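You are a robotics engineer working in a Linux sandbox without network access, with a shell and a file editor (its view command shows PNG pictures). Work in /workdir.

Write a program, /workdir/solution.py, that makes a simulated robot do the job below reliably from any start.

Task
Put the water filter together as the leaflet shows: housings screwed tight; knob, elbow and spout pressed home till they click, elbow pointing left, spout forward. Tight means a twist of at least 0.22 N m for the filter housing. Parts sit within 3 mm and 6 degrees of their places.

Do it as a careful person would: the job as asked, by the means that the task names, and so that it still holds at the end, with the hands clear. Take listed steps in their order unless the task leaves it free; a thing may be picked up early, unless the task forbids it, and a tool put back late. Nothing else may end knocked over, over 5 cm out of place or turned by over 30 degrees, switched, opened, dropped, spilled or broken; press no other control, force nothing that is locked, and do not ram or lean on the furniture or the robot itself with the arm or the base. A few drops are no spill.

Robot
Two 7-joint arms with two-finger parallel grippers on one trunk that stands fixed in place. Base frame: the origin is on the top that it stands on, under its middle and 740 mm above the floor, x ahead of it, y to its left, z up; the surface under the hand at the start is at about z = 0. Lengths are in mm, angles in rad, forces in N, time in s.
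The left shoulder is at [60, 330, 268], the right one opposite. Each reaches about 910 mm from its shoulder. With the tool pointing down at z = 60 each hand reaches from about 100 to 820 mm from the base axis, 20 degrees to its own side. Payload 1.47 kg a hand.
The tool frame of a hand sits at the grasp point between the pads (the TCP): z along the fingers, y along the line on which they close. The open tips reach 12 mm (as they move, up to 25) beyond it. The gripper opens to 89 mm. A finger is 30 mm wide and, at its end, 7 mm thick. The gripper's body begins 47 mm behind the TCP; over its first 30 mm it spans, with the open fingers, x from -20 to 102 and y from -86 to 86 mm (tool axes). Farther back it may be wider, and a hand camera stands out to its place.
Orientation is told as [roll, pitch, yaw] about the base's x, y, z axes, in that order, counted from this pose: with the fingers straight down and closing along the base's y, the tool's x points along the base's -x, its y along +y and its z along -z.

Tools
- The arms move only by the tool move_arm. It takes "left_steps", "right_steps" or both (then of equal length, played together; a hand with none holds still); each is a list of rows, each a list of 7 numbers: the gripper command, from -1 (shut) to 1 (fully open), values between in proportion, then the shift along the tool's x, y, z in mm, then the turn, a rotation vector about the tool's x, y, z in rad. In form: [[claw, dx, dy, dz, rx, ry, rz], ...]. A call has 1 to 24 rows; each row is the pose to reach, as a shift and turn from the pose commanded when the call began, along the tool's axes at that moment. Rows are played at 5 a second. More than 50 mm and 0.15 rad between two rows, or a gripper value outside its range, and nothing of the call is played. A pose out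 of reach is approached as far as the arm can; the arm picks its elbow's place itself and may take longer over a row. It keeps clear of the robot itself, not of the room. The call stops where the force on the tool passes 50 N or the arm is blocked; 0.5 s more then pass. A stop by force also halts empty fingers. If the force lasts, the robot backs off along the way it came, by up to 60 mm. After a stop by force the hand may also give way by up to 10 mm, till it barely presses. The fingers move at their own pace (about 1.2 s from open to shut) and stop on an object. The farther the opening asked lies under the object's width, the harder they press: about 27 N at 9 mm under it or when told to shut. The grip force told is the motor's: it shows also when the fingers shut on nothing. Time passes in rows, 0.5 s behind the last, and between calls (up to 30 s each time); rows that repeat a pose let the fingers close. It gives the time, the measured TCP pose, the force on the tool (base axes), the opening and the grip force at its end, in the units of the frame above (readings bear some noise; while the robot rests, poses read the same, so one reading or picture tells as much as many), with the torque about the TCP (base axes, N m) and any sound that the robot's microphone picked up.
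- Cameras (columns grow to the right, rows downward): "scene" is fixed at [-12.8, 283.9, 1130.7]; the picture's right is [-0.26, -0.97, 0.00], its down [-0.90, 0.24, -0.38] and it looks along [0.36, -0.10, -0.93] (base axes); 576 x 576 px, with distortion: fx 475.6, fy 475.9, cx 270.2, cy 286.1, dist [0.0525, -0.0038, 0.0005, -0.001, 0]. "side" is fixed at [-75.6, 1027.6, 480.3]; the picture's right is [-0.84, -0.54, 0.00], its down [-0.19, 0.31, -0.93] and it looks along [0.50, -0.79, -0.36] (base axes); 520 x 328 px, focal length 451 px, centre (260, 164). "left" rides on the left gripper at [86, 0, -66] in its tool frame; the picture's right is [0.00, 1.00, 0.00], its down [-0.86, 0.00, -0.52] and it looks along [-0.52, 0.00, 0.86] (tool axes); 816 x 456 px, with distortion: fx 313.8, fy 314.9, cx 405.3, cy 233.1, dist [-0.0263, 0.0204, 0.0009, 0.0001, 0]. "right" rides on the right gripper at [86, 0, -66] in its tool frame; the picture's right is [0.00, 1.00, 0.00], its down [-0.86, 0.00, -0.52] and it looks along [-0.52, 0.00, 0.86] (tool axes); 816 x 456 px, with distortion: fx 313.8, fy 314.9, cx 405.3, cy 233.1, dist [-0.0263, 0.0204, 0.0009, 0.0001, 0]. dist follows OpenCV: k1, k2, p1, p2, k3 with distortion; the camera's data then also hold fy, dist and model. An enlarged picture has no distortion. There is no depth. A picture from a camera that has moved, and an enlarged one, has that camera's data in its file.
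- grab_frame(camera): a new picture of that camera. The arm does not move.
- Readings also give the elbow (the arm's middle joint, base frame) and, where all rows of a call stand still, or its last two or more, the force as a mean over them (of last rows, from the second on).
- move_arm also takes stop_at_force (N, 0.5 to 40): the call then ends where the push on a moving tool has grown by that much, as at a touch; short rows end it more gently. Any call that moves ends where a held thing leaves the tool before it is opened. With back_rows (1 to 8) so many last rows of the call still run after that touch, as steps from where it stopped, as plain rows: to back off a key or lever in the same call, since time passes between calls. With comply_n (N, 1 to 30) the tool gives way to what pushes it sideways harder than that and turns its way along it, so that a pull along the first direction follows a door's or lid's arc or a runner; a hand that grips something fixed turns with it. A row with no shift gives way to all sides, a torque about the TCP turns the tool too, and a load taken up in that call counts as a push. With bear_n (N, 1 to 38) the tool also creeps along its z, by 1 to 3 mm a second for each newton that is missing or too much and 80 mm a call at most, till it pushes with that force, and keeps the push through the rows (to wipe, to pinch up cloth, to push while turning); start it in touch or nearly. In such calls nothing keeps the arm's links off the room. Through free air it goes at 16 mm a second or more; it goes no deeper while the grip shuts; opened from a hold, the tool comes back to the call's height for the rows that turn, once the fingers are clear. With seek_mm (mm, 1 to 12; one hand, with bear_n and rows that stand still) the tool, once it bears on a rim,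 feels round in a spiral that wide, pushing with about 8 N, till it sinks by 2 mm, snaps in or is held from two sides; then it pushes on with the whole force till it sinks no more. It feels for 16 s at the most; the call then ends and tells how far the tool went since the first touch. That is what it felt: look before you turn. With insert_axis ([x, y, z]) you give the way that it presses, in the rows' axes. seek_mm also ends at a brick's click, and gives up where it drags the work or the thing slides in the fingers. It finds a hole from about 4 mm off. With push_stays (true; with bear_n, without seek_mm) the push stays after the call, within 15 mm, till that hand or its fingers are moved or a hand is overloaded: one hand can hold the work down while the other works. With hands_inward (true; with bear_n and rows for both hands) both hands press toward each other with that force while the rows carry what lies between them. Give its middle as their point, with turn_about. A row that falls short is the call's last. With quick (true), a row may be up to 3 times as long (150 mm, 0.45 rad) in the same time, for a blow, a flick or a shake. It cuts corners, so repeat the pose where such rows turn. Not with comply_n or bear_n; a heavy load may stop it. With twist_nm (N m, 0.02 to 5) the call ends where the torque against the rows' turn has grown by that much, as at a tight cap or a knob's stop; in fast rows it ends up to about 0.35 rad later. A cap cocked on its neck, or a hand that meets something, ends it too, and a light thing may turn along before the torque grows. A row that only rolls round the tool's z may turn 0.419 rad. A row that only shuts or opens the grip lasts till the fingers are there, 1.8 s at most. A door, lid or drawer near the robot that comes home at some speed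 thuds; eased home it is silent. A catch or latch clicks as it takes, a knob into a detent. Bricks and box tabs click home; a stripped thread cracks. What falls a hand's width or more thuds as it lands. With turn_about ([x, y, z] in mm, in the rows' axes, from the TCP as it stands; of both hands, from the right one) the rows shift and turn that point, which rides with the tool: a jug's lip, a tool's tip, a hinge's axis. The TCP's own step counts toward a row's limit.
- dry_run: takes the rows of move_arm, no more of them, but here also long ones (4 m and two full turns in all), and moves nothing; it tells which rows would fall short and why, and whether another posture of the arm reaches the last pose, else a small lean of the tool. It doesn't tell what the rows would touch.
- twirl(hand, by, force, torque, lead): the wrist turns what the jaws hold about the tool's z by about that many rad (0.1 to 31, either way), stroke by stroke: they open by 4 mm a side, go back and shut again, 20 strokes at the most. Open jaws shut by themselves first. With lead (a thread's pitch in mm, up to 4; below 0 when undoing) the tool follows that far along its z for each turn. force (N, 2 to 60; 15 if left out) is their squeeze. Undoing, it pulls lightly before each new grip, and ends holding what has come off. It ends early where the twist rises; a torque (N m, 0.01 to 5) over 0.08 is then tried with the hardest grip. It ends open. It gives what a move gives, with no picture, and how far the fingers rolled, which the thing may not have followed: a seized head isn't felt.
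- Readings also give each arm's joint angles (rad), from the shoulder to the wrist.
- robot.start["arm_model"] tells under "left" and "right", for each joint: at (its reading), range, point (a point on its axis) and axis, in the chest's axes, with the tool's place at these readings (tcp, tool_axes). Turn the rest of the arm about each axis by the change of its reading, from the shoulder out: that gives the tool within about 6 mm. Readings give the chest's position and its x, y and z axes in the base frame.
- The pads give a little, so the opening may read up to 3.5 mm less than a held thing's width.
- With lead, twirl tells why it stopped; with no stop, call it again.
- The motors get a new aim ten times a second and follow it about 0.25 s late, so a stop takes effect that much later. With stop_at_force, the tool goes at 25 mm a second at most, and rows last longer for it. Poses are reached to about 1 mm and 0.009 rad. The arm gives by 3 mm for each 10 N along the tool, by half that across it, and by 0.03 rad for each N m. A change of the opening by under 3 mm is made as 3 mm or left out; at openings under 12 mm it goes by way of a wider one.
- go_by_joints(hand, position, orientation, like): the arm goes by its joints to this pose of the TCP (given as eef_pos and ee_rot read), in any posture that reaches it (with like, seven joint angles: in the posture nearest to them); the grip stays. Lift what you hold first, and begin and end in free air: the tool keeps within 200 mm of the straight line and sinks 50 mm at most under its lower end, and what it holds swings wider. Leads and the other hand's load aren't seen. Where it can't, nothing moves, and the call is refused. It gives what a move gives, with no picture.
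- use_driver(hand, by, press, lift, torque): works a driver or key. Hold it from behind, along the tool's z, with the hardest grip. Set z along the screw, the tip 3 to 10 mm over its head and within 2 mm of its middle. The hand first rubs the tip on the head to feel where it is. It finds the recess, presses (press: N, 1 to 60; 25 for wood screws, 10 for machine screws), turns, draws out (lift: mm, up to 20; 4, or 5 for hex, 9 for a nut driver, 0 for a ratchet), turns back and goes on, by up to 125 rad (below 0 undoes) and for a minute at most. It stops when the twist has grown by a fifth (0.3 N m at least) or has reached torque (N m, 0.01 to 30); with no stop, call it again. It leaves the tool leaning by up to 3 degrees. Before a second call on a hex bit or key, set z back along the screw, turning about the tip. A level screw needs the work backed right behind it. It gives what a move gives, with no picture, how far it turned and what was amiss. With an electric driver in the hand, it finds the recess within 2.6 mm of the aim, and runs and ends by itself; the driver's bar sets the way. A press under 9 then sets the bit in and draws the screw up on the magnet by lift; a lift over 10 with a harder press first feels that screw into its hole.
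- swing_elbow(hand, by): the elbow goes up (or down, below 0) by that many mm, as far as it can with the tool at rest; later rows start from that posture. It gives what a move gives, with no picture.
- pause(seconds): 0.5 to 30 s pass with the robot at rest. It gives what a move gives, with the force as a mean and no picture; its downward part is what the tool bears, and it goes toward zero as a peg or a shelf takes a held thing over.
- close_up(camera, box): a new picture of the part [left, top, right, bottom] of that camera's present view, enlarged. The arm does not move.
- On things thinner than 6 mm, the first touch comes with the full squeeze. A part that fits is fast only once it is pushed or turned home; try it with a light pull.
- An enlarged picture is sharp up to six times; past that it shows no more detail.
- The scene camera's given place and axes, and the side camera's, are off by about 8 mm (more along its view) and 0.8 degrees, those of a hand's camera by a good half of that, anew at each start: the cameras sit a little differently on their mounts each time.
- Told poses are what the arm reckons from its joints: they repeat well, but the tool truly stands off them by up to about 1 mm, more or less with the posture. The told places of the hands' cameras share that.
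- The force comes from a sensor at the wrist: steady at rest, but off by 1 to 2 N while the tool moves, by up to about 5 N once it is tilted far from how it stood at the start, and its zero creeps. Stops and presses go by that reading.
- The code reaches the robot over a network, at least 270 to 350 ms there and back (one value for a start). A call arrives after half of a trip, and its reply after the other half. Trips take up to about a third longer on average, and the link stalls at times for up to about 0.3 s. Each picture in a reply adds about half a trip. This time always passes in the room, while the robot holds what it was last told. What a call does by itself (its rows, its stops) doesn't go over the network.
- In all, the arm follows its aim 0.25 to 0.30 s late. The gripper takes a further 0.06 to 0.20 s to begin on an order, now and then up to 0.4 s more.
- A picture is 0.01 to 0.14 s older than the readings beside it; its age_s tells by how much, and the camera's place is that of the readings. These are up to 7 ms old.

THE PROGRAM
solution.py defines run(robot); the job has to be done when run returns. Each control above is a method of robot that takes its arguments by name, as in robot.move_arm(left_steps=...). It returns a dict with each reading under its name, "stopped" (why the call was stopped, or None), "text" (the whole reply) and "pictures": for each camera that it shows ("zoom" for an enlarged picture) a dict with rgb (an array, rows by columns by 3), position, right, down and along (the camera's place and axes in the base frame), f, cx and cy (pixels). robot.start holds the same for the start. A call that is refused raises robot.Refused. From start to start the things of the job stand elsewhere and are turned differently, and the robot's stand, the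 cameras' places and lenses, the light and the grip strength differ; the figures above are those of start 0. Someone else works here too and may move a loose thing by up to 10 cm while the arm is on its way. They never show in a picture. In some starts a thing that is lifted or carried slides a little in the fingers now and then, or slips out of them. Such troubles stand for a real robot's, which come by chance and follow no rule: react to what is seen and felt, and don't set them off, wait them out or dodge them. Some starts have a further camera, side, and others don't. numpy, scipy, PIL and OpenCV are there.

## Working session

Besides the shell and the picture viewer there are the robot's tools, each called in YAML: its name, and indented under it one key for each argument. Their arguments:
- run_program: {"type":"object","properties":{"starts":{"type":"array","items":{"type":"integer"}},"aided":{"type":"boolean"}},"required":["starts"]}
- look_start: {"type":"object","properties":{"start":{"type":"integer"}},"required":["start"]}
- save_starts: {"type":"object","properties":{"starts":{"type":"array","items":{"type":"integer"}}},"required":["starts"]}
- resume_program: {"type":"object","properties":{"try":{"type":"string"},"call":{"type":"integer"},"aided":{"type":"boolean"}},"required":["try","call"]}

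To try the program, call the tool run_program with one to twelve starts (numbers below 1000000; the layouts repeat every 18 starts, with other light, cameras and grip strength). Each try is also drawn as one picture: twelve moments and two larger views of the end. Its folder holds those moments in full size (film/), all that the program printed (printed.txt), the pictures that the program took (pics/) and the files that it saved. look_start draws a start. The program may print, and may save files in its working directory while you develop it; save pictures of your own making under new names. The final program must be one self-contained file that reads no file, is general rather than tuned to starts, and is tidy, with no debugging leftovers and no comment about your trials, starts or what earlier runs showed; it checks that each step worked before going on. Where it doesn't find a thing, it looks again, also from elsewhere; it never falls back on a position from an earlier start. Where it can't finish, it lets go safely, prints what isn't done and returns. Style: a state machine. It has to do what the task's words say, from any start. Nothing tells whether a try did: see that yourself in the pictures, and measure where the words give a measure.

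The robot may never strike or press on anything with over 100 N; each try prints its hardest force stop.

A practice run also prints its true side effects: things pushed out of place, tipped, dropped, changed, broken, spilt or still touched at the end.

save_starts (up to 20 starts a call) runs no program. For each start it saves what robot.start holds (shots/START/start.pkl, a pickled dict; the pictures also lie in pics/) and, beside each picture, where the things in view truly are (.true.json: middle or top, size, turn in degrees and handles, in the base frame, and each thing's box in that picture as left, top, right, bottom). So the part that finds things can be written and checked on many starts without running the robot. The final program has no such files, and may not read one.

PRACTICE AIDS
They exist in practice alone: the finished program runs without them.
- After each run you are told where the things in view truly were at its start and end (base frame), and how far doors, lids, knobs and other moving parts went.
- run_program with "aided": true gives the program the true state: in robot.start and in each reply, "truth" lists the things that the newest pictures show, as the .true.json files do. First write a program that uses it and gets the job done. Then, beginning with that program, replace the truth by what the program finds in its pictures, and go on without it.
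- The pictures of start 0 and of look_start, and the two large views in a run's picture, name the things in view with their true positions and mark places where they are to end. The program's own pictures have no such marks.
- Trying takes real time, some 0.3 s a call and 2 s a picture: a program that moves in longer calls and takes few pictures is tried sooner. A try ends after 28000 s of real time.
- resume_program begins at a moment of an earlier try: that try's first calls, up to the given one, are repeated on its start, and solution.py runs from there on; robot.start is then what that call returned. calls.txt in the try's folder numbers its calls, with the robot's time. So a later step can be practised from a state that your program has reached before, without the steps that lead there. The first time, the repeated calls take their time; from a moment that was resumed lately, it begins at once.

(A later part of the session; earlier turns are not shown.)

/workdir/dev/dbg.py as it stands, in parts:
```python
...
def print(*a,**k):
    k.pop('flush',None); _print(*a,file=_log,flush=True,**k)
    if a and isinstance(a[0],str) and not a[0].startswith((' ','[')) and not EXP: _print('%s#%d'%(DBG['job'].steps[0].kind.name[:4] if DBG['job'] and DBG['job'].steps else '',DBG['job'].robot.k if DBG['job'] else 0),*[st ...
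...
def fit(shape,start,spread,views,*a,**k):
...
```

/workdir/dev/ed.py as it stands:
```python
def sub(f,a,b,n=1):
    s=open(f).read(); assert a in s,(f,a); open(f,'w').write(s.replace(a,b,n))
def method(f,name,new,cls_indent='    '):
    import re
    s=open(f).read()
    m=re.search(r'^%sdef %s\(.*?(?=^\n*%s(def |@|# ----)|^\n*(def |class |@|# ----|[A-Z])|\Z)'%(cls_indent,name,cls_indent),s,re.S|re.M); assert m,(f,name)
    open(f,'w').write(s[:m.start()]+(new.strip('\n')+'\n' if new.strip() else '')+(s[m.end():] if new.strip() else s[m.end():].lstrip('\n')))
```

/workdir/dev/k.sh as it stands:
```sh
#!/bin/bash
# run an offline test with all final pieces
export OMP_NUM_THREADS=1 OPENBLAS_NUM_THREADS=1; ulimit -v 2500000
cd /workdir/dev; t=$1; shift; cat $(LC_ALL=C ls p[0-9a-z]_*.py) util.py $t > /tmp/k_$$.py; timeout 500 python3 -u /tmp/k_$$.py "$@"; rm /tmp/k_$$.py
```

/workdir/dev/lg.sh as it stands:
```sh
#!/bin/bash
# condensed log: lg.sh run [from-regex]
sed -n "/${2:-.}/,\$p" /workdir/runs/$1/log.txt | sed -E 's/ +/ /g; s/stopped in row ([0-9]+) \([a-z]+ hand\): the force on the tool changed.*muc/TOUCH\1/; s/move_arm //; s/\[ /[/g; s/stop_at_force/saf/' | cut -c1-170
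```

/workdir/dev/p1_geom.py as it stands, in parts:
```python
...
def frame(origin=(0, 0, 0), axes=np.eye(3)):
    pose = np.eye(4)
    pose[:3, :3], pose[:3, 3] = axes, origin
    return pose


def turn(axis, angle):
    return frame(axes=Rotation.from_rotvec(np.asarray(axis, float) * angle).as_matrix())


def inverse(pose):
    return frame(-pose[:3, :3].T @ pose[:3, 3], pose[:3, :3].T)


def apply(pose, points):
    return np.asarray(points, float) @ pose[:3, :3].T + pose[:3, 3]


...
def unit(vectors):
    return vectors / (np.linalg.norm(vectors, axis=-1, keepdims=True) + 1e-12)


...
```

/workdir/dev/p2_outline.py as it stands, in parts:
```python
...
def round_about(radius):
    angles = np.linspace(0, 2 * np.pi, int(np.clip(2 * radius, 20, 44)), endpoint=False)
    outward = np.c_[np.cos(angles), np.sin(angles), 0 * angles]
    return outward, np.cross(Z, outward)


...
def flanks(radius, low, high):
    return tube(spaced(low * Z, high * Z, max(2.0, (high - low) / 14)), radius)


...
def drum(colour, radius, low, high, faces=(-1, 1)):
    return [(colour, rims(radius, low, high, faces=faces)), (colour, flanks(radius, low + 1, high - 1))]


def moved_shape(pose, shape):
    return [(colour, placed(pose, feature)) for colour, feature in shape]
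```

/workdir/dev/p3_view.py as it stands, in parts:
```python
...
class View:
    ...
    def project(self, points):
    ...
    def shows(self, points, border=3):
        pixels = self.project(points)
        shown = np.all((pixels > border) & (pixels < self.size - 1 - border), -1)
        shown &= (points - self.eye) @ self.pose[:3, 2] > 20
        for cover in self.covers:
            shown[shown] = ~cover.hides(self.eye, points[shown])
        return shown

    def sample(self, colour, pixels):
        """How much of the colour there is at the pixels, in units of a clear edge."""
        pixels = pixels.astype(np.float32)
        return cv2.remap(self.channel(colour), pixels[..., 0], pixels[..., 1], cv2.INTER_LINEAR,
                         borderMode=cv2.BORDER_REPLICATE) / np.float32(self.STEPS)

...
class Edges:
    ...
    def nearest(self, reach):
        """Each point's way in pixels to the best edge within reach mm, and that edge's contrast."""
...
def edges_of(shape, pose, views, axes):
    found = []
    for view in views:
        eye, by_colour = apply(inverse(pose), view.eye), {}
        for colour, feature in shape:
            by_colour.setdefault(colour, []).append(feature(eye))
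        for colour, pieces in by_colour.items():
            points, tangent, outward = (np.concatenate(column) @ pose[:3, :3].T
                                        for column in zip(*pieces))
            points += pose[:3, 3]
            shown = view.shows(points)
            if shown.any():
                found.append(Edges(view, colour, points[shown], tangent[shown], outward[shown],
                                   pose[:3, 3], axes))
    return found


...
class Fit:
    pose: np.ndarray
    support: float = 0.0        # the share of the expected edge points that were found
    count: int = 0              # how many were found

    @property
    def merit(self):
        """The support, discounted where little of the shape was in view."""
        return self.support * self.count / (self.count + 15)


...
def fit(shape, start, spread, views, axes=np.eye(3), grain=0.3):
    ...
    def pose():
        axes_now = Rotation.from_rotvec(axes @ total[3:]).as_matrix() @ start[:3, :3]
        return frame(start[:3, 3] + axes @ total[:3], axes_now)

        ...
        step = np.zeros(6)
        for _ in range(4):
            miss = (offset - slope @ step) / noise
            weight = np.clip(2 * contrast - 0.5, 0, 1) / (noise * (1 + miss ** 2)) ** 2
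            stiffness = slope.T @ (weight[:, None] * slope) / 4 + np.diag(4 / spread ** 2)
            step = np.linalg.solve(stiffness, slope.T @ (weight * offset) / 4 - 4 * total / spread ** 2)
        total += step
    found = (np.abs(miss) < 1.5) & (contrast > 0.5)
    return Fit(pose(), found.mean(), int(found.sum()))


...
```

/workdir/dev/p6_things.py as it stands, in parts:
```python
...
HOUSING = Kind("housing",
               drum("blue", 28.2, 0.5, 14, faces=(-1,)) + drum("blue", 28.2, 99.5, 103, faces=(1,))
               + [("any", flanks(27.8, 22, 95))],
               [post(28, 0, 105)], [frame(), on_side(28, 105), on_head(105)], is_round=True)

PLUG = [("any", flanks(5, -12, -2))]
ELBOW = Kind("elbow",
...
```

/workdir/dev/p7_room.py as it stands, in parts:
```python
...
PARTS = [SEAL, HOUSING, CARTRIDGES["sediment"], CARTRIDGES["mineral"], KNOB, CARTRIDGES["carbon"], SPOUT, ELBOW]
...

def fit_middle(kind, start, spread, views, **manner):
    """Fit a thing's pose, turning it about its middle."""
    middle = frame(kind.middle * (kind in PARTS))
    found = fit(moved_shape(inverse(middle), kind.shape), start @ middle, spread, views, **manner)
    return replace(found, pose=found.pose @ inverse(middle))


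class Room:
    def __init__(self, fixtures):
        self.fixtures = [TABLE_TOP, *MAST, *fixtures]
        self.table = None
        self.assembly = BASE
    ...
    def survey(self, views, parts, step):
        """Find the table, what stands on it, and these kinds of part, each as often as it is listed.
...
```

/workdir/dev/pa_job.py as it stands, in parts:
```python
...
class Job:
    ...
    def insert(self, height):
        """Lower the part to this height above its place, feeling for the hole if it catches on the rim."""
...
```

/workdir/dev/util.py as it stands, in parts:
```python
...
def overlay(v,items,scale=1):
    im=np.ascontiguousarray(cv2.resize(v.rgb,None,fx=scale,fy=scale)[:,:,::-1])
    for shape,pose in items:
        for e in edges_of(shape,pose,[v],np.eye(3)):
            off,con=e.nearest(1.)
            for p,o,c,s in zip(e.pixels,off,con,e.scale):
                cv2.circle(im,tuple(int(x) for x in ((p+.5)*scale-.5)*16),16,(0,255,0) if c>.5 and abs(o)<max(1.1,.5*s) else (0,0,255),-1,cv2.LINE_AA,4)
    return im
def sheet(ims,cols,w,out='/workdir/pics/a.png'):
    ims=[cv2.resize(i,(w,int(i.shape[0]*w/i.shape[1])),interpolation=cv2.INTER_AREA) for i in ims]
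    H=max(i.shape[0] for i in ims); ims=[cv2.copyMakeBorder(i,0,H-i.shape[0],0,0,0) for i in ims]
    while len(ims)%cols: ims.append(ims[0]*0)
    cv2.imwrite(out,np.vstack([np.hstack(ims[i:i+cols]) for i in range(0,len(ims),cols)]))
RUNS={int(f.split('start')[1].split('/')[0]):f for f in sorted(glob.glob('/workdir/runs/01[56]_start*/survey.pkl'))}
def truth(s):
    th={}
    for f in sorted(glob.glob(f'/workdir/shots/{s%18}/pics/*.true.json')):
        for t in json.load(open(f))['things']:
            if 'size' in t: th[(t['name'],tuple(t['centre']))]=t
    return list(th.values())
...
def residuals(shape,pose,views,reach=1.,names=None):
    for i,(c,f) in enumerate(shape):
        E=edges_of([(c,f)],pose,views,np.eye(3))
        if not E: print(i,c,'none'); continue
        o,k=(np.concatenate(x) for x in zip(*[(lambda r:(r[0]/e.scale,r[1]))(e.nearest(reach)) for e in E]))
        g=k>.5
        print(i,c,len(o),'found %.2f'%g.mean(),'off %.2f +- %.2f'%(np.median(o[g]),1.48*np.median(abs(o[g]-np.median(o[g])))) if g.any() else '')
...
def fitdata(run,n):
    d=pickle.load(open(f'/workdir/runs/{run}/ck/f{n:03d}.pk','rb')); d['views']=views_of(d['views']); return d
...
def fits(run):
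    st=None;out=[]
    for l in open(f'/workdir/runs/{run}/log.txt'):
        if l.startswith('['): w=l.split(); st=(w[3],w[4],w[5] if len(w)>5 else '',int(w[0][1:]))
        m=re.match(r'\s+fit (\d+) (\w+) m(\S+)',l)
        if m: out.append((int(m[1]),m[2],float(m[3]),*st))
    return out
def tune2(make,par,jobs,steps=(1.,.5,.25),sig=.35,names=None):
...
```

```bash
cd /workdir/dev; ./lg.sh 024_start19 "CHOOSE.*elbow" | head -90
```

```text
[669 t1240 cpu88] CHOOSE right elbow
 chose right elbow [246.9 -672.2 18.5] [0.4 -0.1 -94.2] grip cost 0.0 rise 30.0
[669 t1240 cpu90] APPROACH right elbow
 fit 101 find_again m0.56 n54 moved [-0.3 0.7 0.2] [-0.2 0.3 -1.7] -> [246. -680.2 26.7] [0.1 -0.3 -95.8]
 fit 102 find_again m0.57 n47 moved [0.3 0.5 0.4] [-0. 0.2 0. ] -> [246.3 -679.7 27.1] [-0. -0.3 -95.8]
[677 t1254 cpu90] GRIP right elbow
 #679 {'saf': 6} at [246.9 -671.2 55.5] op 31.7 F[0. -0.2 0.1] T[0.01, 0.0, 0.01] 
[682 t1263 cpu90] CARRY right elbow
 to holder [247.4 -674.4 20.5] [0. -0. 174.1]
[683 t1267 cpu91] ALIGN right elbow
 fit 103 find_again m0.42 n36 moved [-1.3 3.4 -0.5] [0. -0. 0.] -> [246.1 -671. 20.1] [-0. -0. -95.9]
 fit 104 measure_hold m0.60 n49 moved [0.7 -0.4 0. ] [-0.2 0. -0.6] -> [248. -675. 109.1] [0.4 0. 173.8]
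 fit 105 find_again m0.53 n30 moved [0.5 -0.1 -0. ] [0. 0. -0.] -> [246.6 -671. 20. ] [-0. -0. -95.9]
 fit 106 measure_hold m0.60 n50 moved [-0.1 -0. 0. ] [-0.1 -0. -0.1] -> [246. -670.6 66.6] [0.2 -0.2 173.6]
[693 t1277 cpu91] SLIDE right elbow
 #694 {'saf': 5} at [246.1 -670.7 71.1] op 17.9 F[-0.1 -0.6 0.1] T[0.06, -0.02, 0.01] 
 #695 {'saf': 5} at [246.2 -671.3 58.7] op 17.9 F[0. -0.5 -0.4] T[0.01, -0.01, 0.0] 
 #696 {'saf': 4} at [246.2 -671.2 55.8] op 17.9 F[0.1 -0.8 0.5] T[0.05, -0.07, 0.02] TOUCH5 
[696 t1283 cpu91] RELEASE right elbow
[699 t1287 cpu91] CHOOSE right elbow
 chose right elbow [246.6 -671. 20. ] [0. -0. 174.1] grip cost 6 rise 31.0
[699 t1287 cpu92] APPROACH right elbow
 fit 107 find_again m0.60 n53 moved [-0.2 -0.5 -0.7] [0.1 0.1 1.3] -> [237.7 -670.6 27.3] [-0.1 -0.1 175.4]
 fit 108 find_again m0.61 n54 moved [0.3 0.3 -0.5] [0.2 0. 0.3] -> [238. -670.3 26.8] [-0.2 -0.2 175.7]
[706 t1296 cpu92] GRIP right elbow
 #708 {'saf': 6} at [221.4 -682. 53.4] op 31.7 F[-0.1 -0.3 -0.4] T[0.02, 0.0, 0.0] 
[711 t1304 cpu92] CARRY right elbow
 to base [232.6 -331.6 47.6] [0.2 -0.1 -156.3]
[712 t1307 cpu92] ALIGN right elbow
 fit 109 find_again m0.60 n100 moved [-1.2 1.7 0.1] [0. 0. -0.1] -> [371.6 -283.8 0.1] [0. 0. 23.6]
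 fit 110 measure_hold m0.48 n29 moved [0.2 0.2 -0.1] [0.4 -0.7 0.5] -> [216.3 -338.4 136.5] [0.2 0.6 -155.9]
 fit 111 measure_hold m0.31 n25 moved [0.2 1.3 -1.8] [-4.7 10.8 8.5] -> [216.3 -337.3 134.8] [-0.6 -12. -147.7]
 fit 112 measure_hold m0.08 n9 moved [-0.3 0.1 0.2] [0.9 -2.1 -1.2] -> [215.8 -338.6 122.7] [0.3 2.1 -157.6]
 fit 113 find_again m0.48 n19 moved [0.3 -0. 0.2] [-0. 0. -0.] -> [371.9 -283.8 0.2] [-0. 0.1 23.5]
 fit 114 measure_hold m0.45 n27 moved [0.1 0.3 -0.1] [-0.1 0.2 0.3] -> [214.5 -336.4 93.9] [-0.1 -0.2 -156.1]
 fit 115 measure_hold m0.41 n26 moved [0.1 0.3 -0.1] [-0.1 0.3 0.4] -> [214.5 -336.4 93.9] [-0.1 -0.3 -156. ]
 fit 116 measure_hold m0.06 n7 moved [0.2 -0.1 0.2] [0.7 -1.7 -1.2] -> [214.5 -336.7 80.2] [-0. 1.8 -157.6]
[722 t1317 cpu93] PRESS right elbow
 #723 {'saf': 5} at [213.2 -351.4 98.7] op 16.0 F[0.1 0.1 -0.3] T[-0.04, 0.02, 0.02] 
 #724 {'saf': 5} at [214. -351.2 94.3] op 16.0 F[-0.1 0. -0.6] T[-0.02, 0.01, 0.0] TOUCH5 
 fit 117 measure_hold m0.39 n25 moved [0.2 -0.2 0.2] [0.1 -0.3 0.5] -> [216. -336.9 79.7] [-0.1 0.3 -155.7]
 fit 118 measure_hold m0.39 n25 moved [0.2 -0.2 0.2] [0. -0.2 0.5] -> [216. -337. 79.7] [-0.1 0.2 -155.6]
 fit 119 measure_hold m0.15 n13 moved [4.9 -3.3 6.6] [2.3 -5.5 -4.4] -> [220.7 -340. 72.1] [-0.3 6. -160.5]
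 #727 {'bear_n': 9, 'seek_mm': 4} at [212.2 -349. 80.6] op 16.0 F[2.2 -0.2 -0.2] T[-0.01, 0.19, -0.07] stopped in row 2 (right hand): it sank and bears again, or is held 
 #728 {'saf': 17} at [212.5 -349.1 80.4] op 16.0 F[1.5 0.2 1.3] T[-0.02, 0.16, -0.09] TOUCH6 
[728 t1342 cpu93] RELEASE right elbow
[731 t1347 cpu93] VERIFY right elbow
 fit 120 find_again m0.55 n47 moved [-0.2 -0.2 -1.2] [-0.9 0.6 -4.6] -> [223.4 -333.3 55.2] [0.7 -0.9 -161. ]
[733 t1348 cpu93] INSPECT right spout
[733 t1348 cpu93] CHOOSE right spout
 chose right spout [347.8 -686.4 19.4] [0.5 0.2 -96.8] grip cost 0.0 rise 51.0
[733 t1348 cpu93] APPROACH right spout
 fit 121 find_again m0.60 n92 moved [-0.9 2.4 -0. ] [0.6 0.7 0.3] -> [342.9 -712.2 87.1] [-0.3 0.7 -96.5]
 fit 122 find_again m0.70 n104 moved [-0. -0.2 -0.6] [0.1 -0.1 0.2] -> [342.9 -712.4 86.5] [-0.1 0.8 -96.2]
[740 t1361 cpu94] GRIP right spout
 #742 {'saf': 6} at [346.1 -685.6 152.1] op 24.3 F[-0.2 -0.3 0.5] T[0.02, -0.03, 0.01] 
[745 t1371 cpu94] CARRY right spout
 to base [501.1 -212.2 48.1] [-0.1 -0. -66.5]
[746 t1374 cpu94] ALIGN right spout
 fit 123 find_again m0.61 n269 moved [0.2 -1.1 -1.2] [-0.3 0. 0.1] -> [372.2 -284.9 -1.2] [-0.2 0.1 23.7]
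 fit 124 measure_hold m0.66 n78 moved [0.3 -0.1 -0.8] [1. 0.5 0.5] -> [502.2 -213.3 236. ] [0.1 1.1 -66. ]
 fit 125 find_again m0.55 n199 moved [-0. 0.3 -0.2] [-0. 0.1 -0.1] -> [372.2 -284.6 -0.2] [-0. 0.1 23.6]
 fit 126 measure_hold m0.49 n62 moved [-0.4 0.3 -0.7] [1.4 0.5 0.2] -> [500. -210.7 191.6] [-0.4 1.5 -65.8]
 fit 127 measure_hold m0.54 n67 moved [-0.1 -0.1 -0.8] [-0. -0.1 0.1] -> [500.2 -211.1 191.5] [-0.5 -0. -65.9]
 fit 128 measure_hold m0.62 n71 moved [-0.5 -0.3 1.6] [-1.6 -1. -0.6] -> [499.8 -211.3 179.9] [-0.3 -1.9 -66.6]
[756 t1385 cpu94] PRESS right spout
 #757 {'saf': 5} at [501.7 -213.1 208.8] op 9.9 F[-0.4 0. -0.6] T[-0.01, -0.05, 0.01] 
 #758 {'saf': 5} at [502.1 -213.3 196.9] op 9.9 F[0. 0. -0.4] T[-0.01, 0.01, 0.02] 
 #759 {'saf': 17} at [503.1 -213. 193.9] op 9.9 F[-2. -0.5 11.4] T[-0.03, 0.23, 0.02] 
 #761 {'saf': 24} at [505.1 -212.9 193.6] op 9.9 F[-3.1 -1.6 21.9] T[-0.12, 0.41, 0.08] 
[762 t1396 cpu94] RELEASE right spout
[765 t1401 cpu94] VERIFY right spout
 fit 129 find_again m0.23 n42 moved [0.7 1.5 -0.5] [2.6 -0.3 -4.8] -> [513.4 -237.2 114.9] [1.1 2.3 -71.1]
verify: the spout is not where it was
[767 t1403 cpu95] RECOVER right spout
[767 t1403 cpu95] SURVEY right spout
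 survey 4 3 views
 found base [372.8 -284.3 0.9] [0.1 0. 23.6] True T [372. -284. 31.]
[779 t1429 cpu96] MAKE_ROOM right spout
[779 t1429 cpu96] INSPECT right spout
 closely 130 spout False [501.3 -212.8 47.7] [-0.1 -0. -66.4] -> [501.3 -212.8 47.7] [-0.1 -0. -66.4] true [514. -238. 129.]
inspect: the spout is not where it was
[787 t1449 cpu98] RECOVER right spout
[788 t1451 cpu98] SURVEY right spout
 survey 5 3 views
 found base [372.9 -284.4 1.5] [0.1 -0. 23.6] True T [372. -284. 31.]
 found spout [540.3 -291.1 2.2] [90.2 -0.4 -59.1] False T [488. -342. 29.]
[799 t1473 cpu101] MAKE_ROOM right spout
[799 t1473 cpu101] INSPECT right spout
 closely 131 spout True [540.3 -291.1 2.2] [90.2 -0.4 -59.1] -> [546. -293.7 -1. ] [89.5 -6. -62.7] true [488. -342. 29.]
```

```bash
cd /workdir/dev; mkdir -p bak && cp p*.py dbg.py bak/ && cat > /tmp/e.py <<'E'
import sys; sys.path.insert(0,'/workdir/dev')
from ed import *
# foreshortened points
sub('p3_view.py',"            shown = view.shows(points)\n","            shown = view.shows(points) & (np.abs(np.sum(tangent * unit(view.eye - points), 1)) < 0.975)\n")
sub('p3_view.py','''    count: int = 0              # how many were found

''','''    count: int = 0              # how many were found
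    expected: int = 0

''')
sub('p3_view.py',"return Fit(pose(), found.mean(), int(found.sum()))","return Fit(pose(), found.mean(), int(found.sum()), len(found))")
# housing direction
sub('p6_things.py','''PLUG = [("any"''','''
def cap_evidence(pose, views):
    """Above 0 if a housing's cap is where this pose has it, below 0 if it is at the other end.

    At the cap the end face is blue and the wall just beside it clear; at the mouth it is the other way round.
    """
    outward, total = round_about(10)[0], 0.0
    for view, (end, facing) in itertools.product(views, ((105, 1), (0, -1))):
        for points, normals, sign in ((end * Z + 12 * outward, facing * Z, facing),
                                      ((end - 10 * facing) * Z + 28 * outward, outward, -facing)):
            points = apply(pose, points)
            seen = view.shows(points) & (np.sum(normals @ pose[:3, :3].T * unit(view.eye - points), 1) > 0.25)
            blue = np.clip(view.sample("blue", view.project(points)[None])[0] - 1.1, -1, 1)
            total += sign * blue[seen].sum()
    return total


PLUG = [("any"''')
sub('p7_room.py','''    found = fit(moved_shape(inverse(middle), kind.shape), start @ middle, spread, views, **manner)
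''','''    shape = moved_shape(inverse(middle), kind.shape)
    found = fit(shape, start @ middle, spread, views, **manner)
    if kind is HOUSING and cap_evidence(found.pose @ inverse(middle), views) < -3:
        found = fit(shape, found.pose @ turn(Y, np.pi), spread, views, **manner)
''')
E
python3 /tmp/e.py; cat > t21.py <<'E'
# cap evidence in surveys (true poses) and close views
for s in sorted(RUNS):
    V=survey(s); out=[]
    for q in truth(s):
        if 'housing' not in q['name']: continue
        c=np.array(q['centre'])
        if q['tilt']<10: Ps=[frame(c-52.5*Z)]
        else: Ps=[frame(c)@turn(Z,np.radians(q['yaw'])+a)@turn(Y,np.pi/2)@frame(-52.5*Z) for a in (0,np.pi/2)]
        sh=moved_shape(frame(-52.5*Z),HOUSING.shape)
        F=max((fit(sh,P@frame(52.5*Z)@fl,(8,8,6,.04,.04,.15),V,grain=.9) for P in Ps for fl in (frame(),turn(Y,np.pi))),key=lambda f:f.merit)
        e=[]
        for fl in (frame(),turn(Y,np.pi)):
            f=fit(sh,F.pose@fl,(8,8,6,.04,.04,.15),V,grain=.9); e.append('%.2f/%+.0f'%(f.merit,cap_evidence(f.pose@frame(-52.5*Z),V)))
        out.append('%s z%+.0f %s'%('up' if q['tilt']<10 else 'LY',F.pose[2,2],' '.join(e)))
    print(s,' | '.join(out))
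for run,ns in (('024_start20',(69,70,75,76,105,106)),):
    for n in ns:
        d=fitdata(run,n); print(n,d['pose'][2,2].round(),cap_evidence(d['pose']@frame(-52.5*Z),d['views']))
E
./k.sh t21.py
```

```text
0 LY z+0 0.52/+94 0.42/-100 | up z+1 0.54/+126 0.53/-126 | up z+1 0.54/+98 0.48/-99 | up z-1 0.08/+52 0.07/-13
1 LY z-0 0.66/+7 0.52/-9 | up z+1 0.68/+51 0.64/-51 | up z+1 0.67/+92 0.55/-92
2 LY z+0 0.70/+5 0.56/-7 | up z+1 0.52/+87 0.51/-89 | up z+1 0.53/+100 0.57/-100 | up z-1 0.21/+27 0.14/-11
3 LY z+0 0.54/+57 0.39/-65 | up z-1 0.57/-84 0.54/+80 | up z-1 0.67/-116 0.65/+117 | up z+1 0.03/-32 0.03/+28
5 LY z-0 0.67/+27 0.46/-28 | up z+1 0.48/+96 0.44/-96 | up z+1 0.53/+97 0.50/-98
6 LY z-0 0.77/-2 0.57/-2 | up z+1 0.69/+98 0.62/-97 | up z+1 0.58/+79 0.52/-79 | up z-1 0.22/+23 0.16/+4
7 LY z+0 0.55/+101 0.45/-105 | up z-1 0.66/-122 0.65/+122 | up z+1 0.59/+103 0.58/-102 | up z-1 0.09/+36 0.09/-23
8 up z-1 0.61/-66 0.60/+69 | up z-1 0.62/-80 0.61/+77 | up z-1 0.61/-96 0.63/+93 | up z-1 0.14/+16 0.14/-29
9 up z-1 0.55/-97 0.54/+98 | up z+1 0.61/+124 0.60/-126 | up z+1 0.57/+119 0.55/-120 | up z-1 0.07/+68 0.07/-32
10 LY z+0 0.55/+28 0.44/-28 | up z+1 0.69/+38 0.68/-40 | up z+1 0.69/+97 0.59/-97
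11 LY z-0 0.46/+15 0.43/-17 | up z+1 0.60/+29 0.58/-29 | up z+1 0.57/+91 0.54/-92
13 LY z-0 0.69/+12 0.57/-13 | up z+1 0.65/+93 0.59/-93 | up z+1 0.62/+86 0.56/-86 | up z-1 0.22/+27 0.16/+1
15 LY z+0 0.52/+45 0.44/-50 | up z+1 0.51/+91 0.51/-91 | up z-1 0.61/-88 0.64/+88
16 LY z-0 0.60/+20 0.47/-42 | up z-1 0.62/-126 0.61/+125 | up z-1 0.63/-117 0.62/+117 | up z+1 0.13/+5 0.13/-11
17 LY z+0 0.51/+83 0.39/-90 | up z-1 0.55/-125 0.55/+126 | up z+1 0.61/+114 0.57/-111 | up z-1 0.08/+54 0.12/+12
69 -1.0 -24.0
70 -1.0 -24.085
75 0.0 -10.5125
76 0.0 -10.044999
105 1.0 -20.9
106 1.0 -8.1050005
```

```bash
cd /workdir/dev; cat > /tmp/e.py <<'E'
import sys; sys.path.insert(0,'/workdir/dev')
from ed import *
method('p6_things.py','cap_evidence','''
def cap_evidence(pose, views):
    """From 1, if a housing's cap is where this pose has it, to -1, if it is at the other end.

    At the cap the end face is blue and the wall just beside it clear; at the mouth it is the other way round.
    """
    outward, votes = round_about(10)[0], []
    for view, (end, facing) in itertools.product(views, ((105, 1), (0, -1))):
        for points, normals, sign in ((end * Z + 12 * outward, facing * Z, facing),
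                                      ((end - 10 * facing) * Z + 28 * outward, outward, -facing)):
            points = apply(pose, points)
            seen = view.shows(points) & (np.sum(normals @ pose[:3, :3].T * unit(view.eye - points), 1) > 0.25)
            votes += [*sign * np.clip(view.sample("blue", view.project(points)[None])[0] - 1.1, -1, 1)[seen]]
    return sum(votes) / (len(votes) + 8)
''',cls_indent='')
method('p7_room.py','fit_middle','''
def fit_middle(kind, start, spread, views, **manner):
    """Fit a thing's pose, turning it about its middle; a housing's outline is tried both ways round."""
    middle = frame(kind.middle * (kind in PARTS))
    shape, back = moved_shape(inverse(middle), kind.shape), inverse(middle)
    found = fit(shape, start @ middle, spread, views, **manner)
    if kind is HOUSING and found.merit > 0.25 and cap_evidence(found.pose @ back, views) < 0.3:
        found = max(found, fit(shape, found.pose @ turn(Y, np.pi), spread, views, **manner),
                    key=lambda either: either.merit + 0.15 * cap_evidence(either.pose @ back, views))
    return replace(found, pose=found.pose @ back)
''',cls_indent='')
sub('t21.py',"%.2f/%+.0f","%.2f/%+.2f")
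sub('t21.py',"        if 'housing' not in q['name']: continue","        if q['name']!='filter housing' or q['centre'][2]>70: continue")
sub('t21.py',"print(n,d['pose'][2,2].round(),cap_evidence(d['pose']@frame(-52.5*Z),d['views']))","P=d['pose']@frame(-52.5*Z); f=fit_middle(HOUSING,P,(5,5,3,.03,.03,.03),d['views']); print(n,d['pose'][2,2].round(),cap_evidence(P,d['views']),f.pose[:3,2]@P[:3,2],f.merit)")
E
python3 /tmp/e.py; sed -n '/^def cap_ev/,/^PLUG/p' p6_things.py | tail -5; ./k.sh t21.py
```

```text
            votes += [*sign * np.clip(view.sample("blue", view.project(points)[None])[0] - 1.1, -1, 1)[seen]]
    return sum(votes) / (len(votes) + 8)


PLUG = [("any", flanks(5, -12, -2))]
0 LY z+0 0.52/+0.58 0.42/-0.62 | up z+1 0.54/+0.74 0.53/-0.74 | up z+1 0.54/+0.76 0.48/-0.77
1 LY z-0 0.66/+0.24 0.52/-0.28 | up z+1 0.68/+0.50 0.64/-0.51 | up z+1 0.67/+0.80 0.55/-0.79
2 LY z+0 0.70/+0.05 0.56/-0.08 | up z+1 0.52/+0.74 0.51/-0.73 | up z+1 0.53/+0.81 0.57/-0.81
3 LY z+0 0.54/+0.42 0.39/-0.48 | up z-1 0.57/-0.64 0.54/+0.63 | up z-1 0.67/-0.74 0.65/+0.75
5 LY z-0 0.67/+0.46 0.46/-0.46 | up z+1 0.48/+0.81 0.44/-0.82 | up z+1 0.53/+0.83 0.50/-0.83
6 LY z-0 0.77/-0.03 0.57/-0.03 | up z+1 0.69/+0.85 0.62/-0.85 | up z+1 0.58/+0.82 0.52/-0.82
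7 LY z+0 0.55/+0.69 0.45/-0.73 | up z-1 0.66/-0.81 0.65/+0.81 | up z+1 0.59/+0.81 0.58/-0.82
8 up z-1 0.61/-0.45 0.60/+0.48 | up z-1 0.62/-0.75 0.61/+0.73 | up z-1 0.61/-0.80 0.63/+0.80
9 up z-1 0.55/-0.53 0.54/+0.54 | up z+1 0.61/+0.75 0.60/-0.76 | up z+1 0.57/+0.82 0.55/-0.82
10 LY z+0 0.55/+0.32 0.44/-0.32 | up z+1 0.69/+0.40 0.68/-0.42 | up z+1 0.69/+0.82 0.59/-0.82
11 LY z-0 0.46/+0.13 0.43/-0.15 | up z+1 0.60/+0.29 0.58/-0.29 | up z+1 0.57/+0.79 0.54/-0.79
13 LY z-0 0.69/+0.38 0.57/-0.37 | up z+1 0.65/+0.80 0.59/-0.80 | up z+1 0.62/+0.81 0.56/-0.81
15 LY z+0 0.52/+0.38 0.44/-0.42 | up z+1 0.51/+0.78 0.51/-0.78 | up z-1 0.61/-0.84 0.64/+0.84
16 LY z-0 0.60/+0.12 0.47/-0.27 | up z-1 0.62/-0.77 0.61/+0.77 | up z-1 0.63/-0.80 0.62/+0.80
17 LY z+0 0.51/+0.62 0.39/-0.67 | up z-1 0.55/-0.75 0.55/+0.76 | up z+1 0.61/+0.79 0.57/-0.76
69 -1.0 -0.75 -0.9999388419209376 0.5346700083542189
70 -1.0 -0.6690278 -0.9999951754879938 0.5826612903225805
75 0.0 -0.4778409 -0.9999972445786476 0.5192012288786482
76 0.0 -0.45659092 -0.9999992902099023 0.5442099755842345
105 1.0 -0.67419356 -0.9999621446455793 0.5826612903225805
106 1.0 -0.2251389 -0.9999826396529957 0.6142214640198511
```

```bash
cd /workdir/dev; cat > t22.py <<'E'
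ims=[]
for run,n in (('024_start20',69),('024_start20',70),('024_start20',75),('024_start20',76),('024_start20',105),('024_start20',106)):
    d=fitdata(run,n); P=d['pose']@frame(-52.5*Z); f=fit_middle(HOUSING,P,(5,5,3,.03,.03,.03),d['views']); print(n,f.merit,f.pose[:3,3]); residuals(HOUSING.shape,f.pose,d['views'],1.5)
    ims.append(overlay(d['views'][0],[(HOUSING.shape,f.pose)])[:,200:620])
sheet(ims,3,480)
E
./k.sh t22.py
```

```text
69 0.5346700083542189 [ 358.15 -478.22    1.42]
0 blue 36 found 0.42 off -0.07 +- 0.11
1 blue 12 found 0.50 off 0.24 +- 0.05
2 blue 44 found 1.00 off 0.01 +- 0.15
3 blue 4 found 1.00 off 0.01 +- 0.04
4 any 30 found 1.00 off 0.41 +- 0.23
70 0.5826612903225805 [ 357.8  -479.86    2.83]
0 blue 34 found 0.47 off -0.83 +- 0.35
1 blue 12 found 0.58 off -0.04 +- 0.03
2 blue 44 found 1.00 off 0.01 +- 0.20
3 blue 4 found 1.00 off -0.20 +- 0.06
4 any 30 found 0.93 off 0.12 +- 0.06
75 0.5192012288786482 [ 346.39 -446.71   32.38]
0 blue 38 found 0.55 off -0.14 +- 0.23
1 blue 12 found 1.00 off 0.03 +- 0.03
2 blue 42 found 0.83 off 0.02 +- 0.70
3 blue 4 found 1.00 off 0.48 +- 0.20
4 any 30 found 1.00 off 0.08 +- 0.06
76 0.5442099755842345 [ 346.44 -446.69   32.07]
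0 blue 38 found 0.55 off -0.08 +- 0.14
1 blue 12 found 1.00 off 0.05 +- 0.05
2 blue 38 found 0.87 off 0.09 +- 0.48
3 blue 4 found 0.75 off 0.33 +- 0.06
4 any 30 found 1.00 off 0.15 +- 0.17
105 0.5826612903225805 [ 348.28 -493.92  109.44]
0 blue 44 found 0.93 off 0.06 +- 0.34
1 blue 12 found 1.00 off -0.52 +- 0.14
2 blue 34 found 0.71 off 0.19 +- 0.51
3 blue 4 found 0.50 off -0.32 +- 0.02
4 any 30 found 1.00 off -0.02 +- 0.18
106 0.6142214640198511 [ 348.13 -493.7   109.96]
0 blue 44 found 1.00 off 0.01 +- 0.32
1 blue 12 found 1.00 off -0.45 +- 0.23
2 blue 34 found 0.82 off 0.15 +- 0.46
3 blue 4 found 0.50 off -0.06 +- 0.01
4 any 30 found 1.00 off -0.00 +- 0.12
```

View /workdir/pics/a.png

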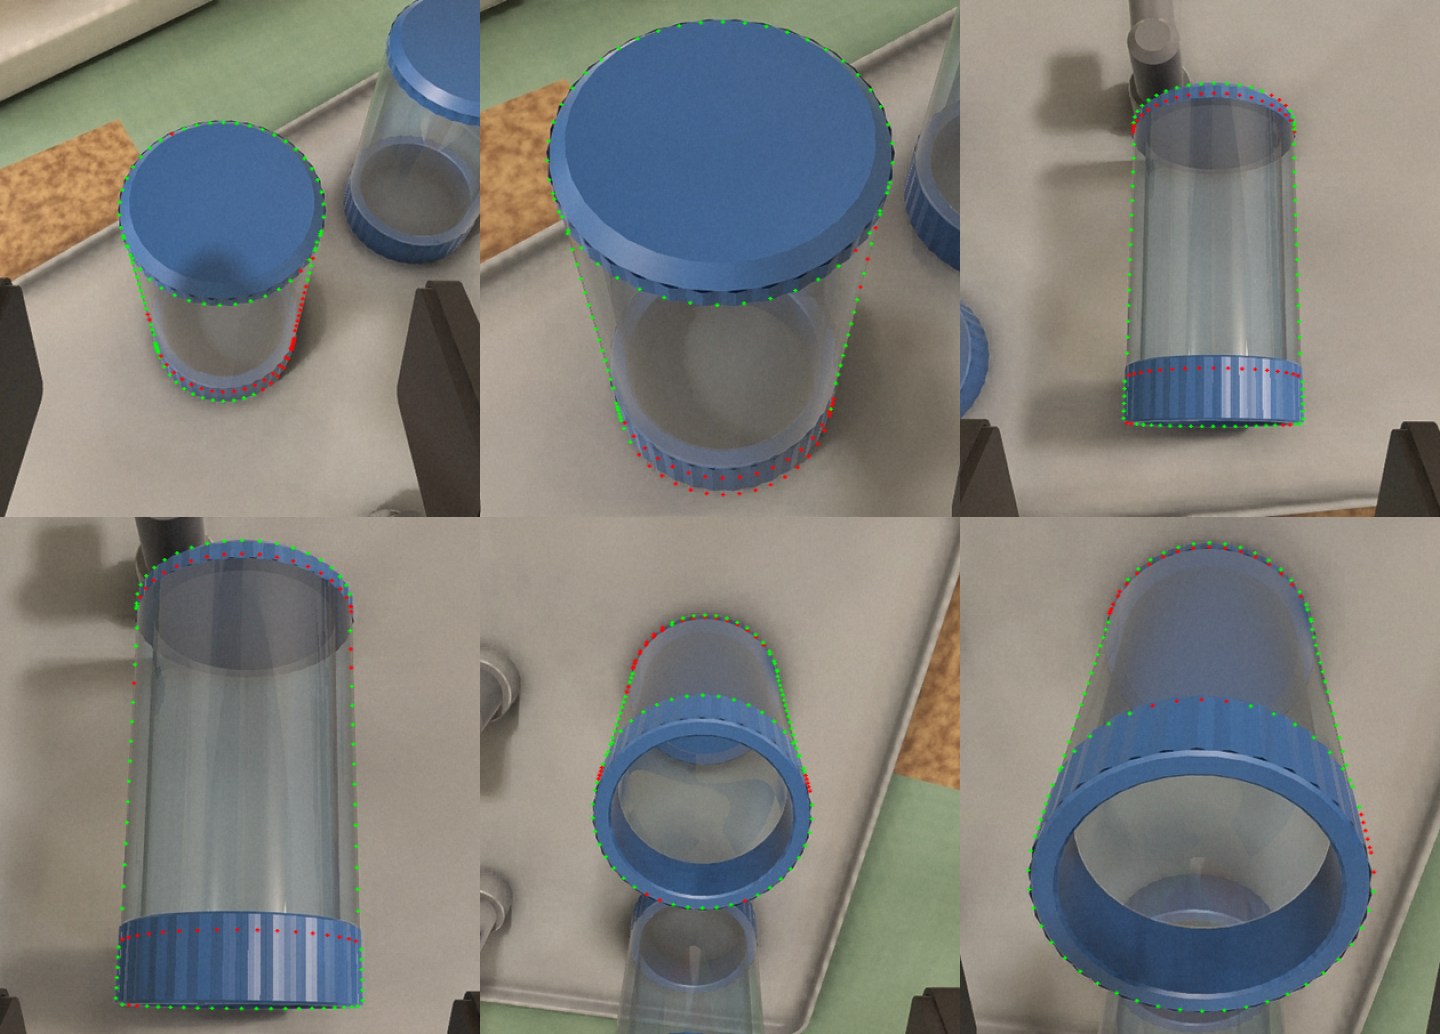

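```bash
cd /workdir/dev; cat > t23.py <<'E'
J=[]
for run in sorted(os.path.basename(r) for r in glob.glob('/workdir/runs/024_*')):
    F=fits(run); k=0
    for i,f in enumerate(F):
        if f[5]=='housing' and f[3]=='APPROACH' and f[1]=='find_again' and f[2]>.4 and k<5 and (i+1==len(F) or F[i+1][6]!=f[6]):
            d=fitdata(run,f[0]); P=fit_middle(HOUSING,d['pose']@frame(-52.5*Z),(5,5,3,.03,.03,.03),d['views']).pose; mid=apply(P,52.5*Z)
            if abs(P[2,2])>.99 and 50<mid[2]<60: P=frame((*mid[:2],56.5))@(frame() if P[2,2]>0 else turn(Y,np.pi))@frame(-52.5*Z); sp=(8,8,.6,.004,.004,0)
            elif abs(P[2,2])<.05 and 25<mid[2]<35: P=frame((*mid[:2],32 if mid[2]>30 else 28))@turn(Z,np.arctan2(P[1,2],P[0,2]))@turn(Y,np.pi/2)@frame(-52.5*Z); sp=(8,8,.6,.004,.004,.03)
            else: continue
            k+=1; J.append([d['views'],P,sp])
print(len(J),[int(round(j[1][2,2])) for j in J])
def make(r1,a,b,r2,c,d,r3):
    return drum("blue", r1, a, b, faces=(-1,)) + drum("blue", r2, c, d, faces=(1,)) + [("any", flanks(r3, 22, 95))]
tune2(make,[28.2,.5,17.5,28.2,98,102,27.8],J[::2],steps=(.8,.4,.2,.2))
E
./k.sh t23.py
```

```text
39 [1, 1, 0, 0, 1, 0, -1, -1, 1, 0, -1, 0, 1, 1, 1, 0, 1, 0, -1, -1, 0, 1, 0, -1, 1, 1, 1, 0, 1, 1, 0, 1, 1, -1, -1, 0, 0, 0, 0]
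[ 28.2   0.5  17.5  28.2  98.  102.   27.8] 0.491
[ 28.2   0.5  17.5  28.2  98.  102.   27.8] 0.491
[ 28.2   0.5  17.5  28.2  98.  102.   27.8] 0.491
[ 28.2   0.7  17.5  28.2  98.  102.   27.8] 0.494
[ 28.2   0.7  17.5  28.2  98.  102.   27.8] 0.494
 merit [np.float64(0.55), np.float64(0.58), np.float64(0.62), np.float64(0.74), np.float64(0.52), np.float64(0.58), np.float64(0.59), np.float64(0.53), np.float64(0.64), np.float64(0.73), np.float64(0.59), np.float64(0.68), np.float64(0.39), np.float64(0.53), np.float64(0.53), np.float64(0.63), np.float64(0.59), np.float64(0.47), np.float64(0.63), np.float64(0.64)]
 dz [np.float64(-0.8), np.float64(-0.6), np.float64(-0.2), np.float64(0.4), np.float64(-0.1), np.float64(-4.3), np.float64(-0.2), np.float64(-0.4), np.float64(0.1), np.float64(-3.7), np.float64(-0.7), np.float64(0.4), np.float64(-1.9), np.float64(-0.0), np.float64(0.7), np.float64(0.3), np.float64(-0.5), np.float64(-5.4), np.float64(-0.2), np.float64(0.5)]
```

```bash
cd /workdir/dev; sed -i '$d' t23.py; cat >> t23.py <<'E'
def half(f,z0,z1):
    def g(eye):
        p,t,o=f(eye); k=(p[:,2]>=z0)&(p[:,2]<=z1); return p[k],t[k],o[k]
    return g
sh=make(28.2,.7,17.5,28.2,98,102,27.8)
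parts=[('ring low',sh[0][0],half(sh[0][1],-1,5)),('ring high',sh[0][0],half(sh[0][1],10,25)),('ring fl',*sh[1]),('cap low','blue',half(sh[2][1],90,99.5)),('cap high','blue',half(sh[2][1],100,106)),('cap fl',*sh[3]),('glass',*sh[4])]
R={}
for V,P,sp in J:
    f=fit(moved_shape(frame(-52.5*Z),sh),P@frame(52.5*Z),(4,4,5,.03,.03,.03),V); Q=f.pose@frame(-52.5*Z); o_=int(round(P[2,2]))
    R.setdefault((o_,'z'),[]).append((round(f.pose[2,3],1),round(f.merit,2)))
    for n,c,ft in parts:
        for e in edges_of([(c,ft)],Q,V,np.eye(3)):
            o,k=e.nearest(1.5); R.setdefault((o_,n),[]).extend(zip(o/e.scale,k))
for key in sorted(R):
    a=np.array(R[key])
    if key[1]=='z': print(key,a[:,0],a[:,1]); continue
    g=a[:,1]>.5; print(key,len(a),'found %.2f'%g.mean(),'off %.2f +- %.2f'%(np.median(a[g,0]),1.48*np.median(abs(a[g,0]-np.median(a[g,0])))))
E
./k.sh t23.py
```

```text
39 [1, 1, 0, 0, 1, 0, -1, -1, 1, 0, -1, 0, 1, 1, 1, 0, 1, 0, -1, -1, 0, 1, 0, -1, 1, 1, 1, 0, 1, 1, 0, 1, 1, -1, -1, 0, 0, 0, 0]
(-1, 'cap fl') 20 found 0.15 off -0.14 +- 0.19
(-1, 'cap high') 124 found 0.52 off -0.19 +- 0.29
(-1, 'cap low') 124 found 0.48 off 0.34 +- 0.49
(-1, 'glass') 158 found 0.96 off 0.04 +- 0.18
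(-1, 'ring fl') 128 found 0.99 off 0.00 +- 0.06
(-1, 'ring high') 124 found 0.85 off -0.09 +- 0.12
(-1, 'ring low') 228 found 1.00 off -0.08 +- 0.14
(-1, 'z') [56.9 52.6 52.2 52.8 52.3 52.6 52.1 51.1] [0.74 0.59 0.59 0.74 0.55 0.69 0.63 0.48]
(0, 'cap fl') 56 found 0.73 off -0.01 +- 0.12
(0, 'cap high') 368 found 0.86 off -0.01 +- 0.26
(0, 'cap low') 254 found 0.83 off 0.01 +- 0.15
(0, 'glass') 362 found 0.99 off 0.06 +- 0.16
(0, 'ring fl') 176 found 0.89 off 0.05 +- 0.09
(0, 'ring high') 252 found 0.54 off 0.20 +- 0.45
(0, 'ring low') 260 found 0.85 off -0.03 +- 0.12
(0, 'z') [27.3 28.3 32.6 27.5 28.4 28.  28.8 31.3 28.4 31.7 32.4 28.9 28.2 28.9 32.3] [0.58 0.61 0.78 0.44 0.56 0.55 0.62 0.59 0.68 0.48 0.63 0.62 0.64 0.59 0.64]
(1, 'cap fl') 60 found 0.85 off 0.01 +- 0.12
(1, 'cap high') 461 found 0.97 off -0.02 +- 0.13
(1, 'cap low') 239 found 0.94 off -0.09 +- 0.16
(1, 'glass') 300 found 0.98 off 0.09 +- 0.20
(1, 'ring fl') 144 found 0.44 off 0.07 +- 0.19
(1, 'ring high') 237 found 0.16 off 0.41 +- 0.44
(1, 'ring low') 239 found 0.38 off -0.06 +- 0.14
(1, 'z') [55.5 55.4 56.3 56.4 56.3 56.9 56.1 56.6 56.  54.6 55.8 56.1 57.2 56.4 56.  56. ] [0.53 0.57 0.62 0.53 0.59 0.56 0.53 0.63 0.66 0.39 0.5  0.53 0.53 0.51 0.6  0.59]
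```

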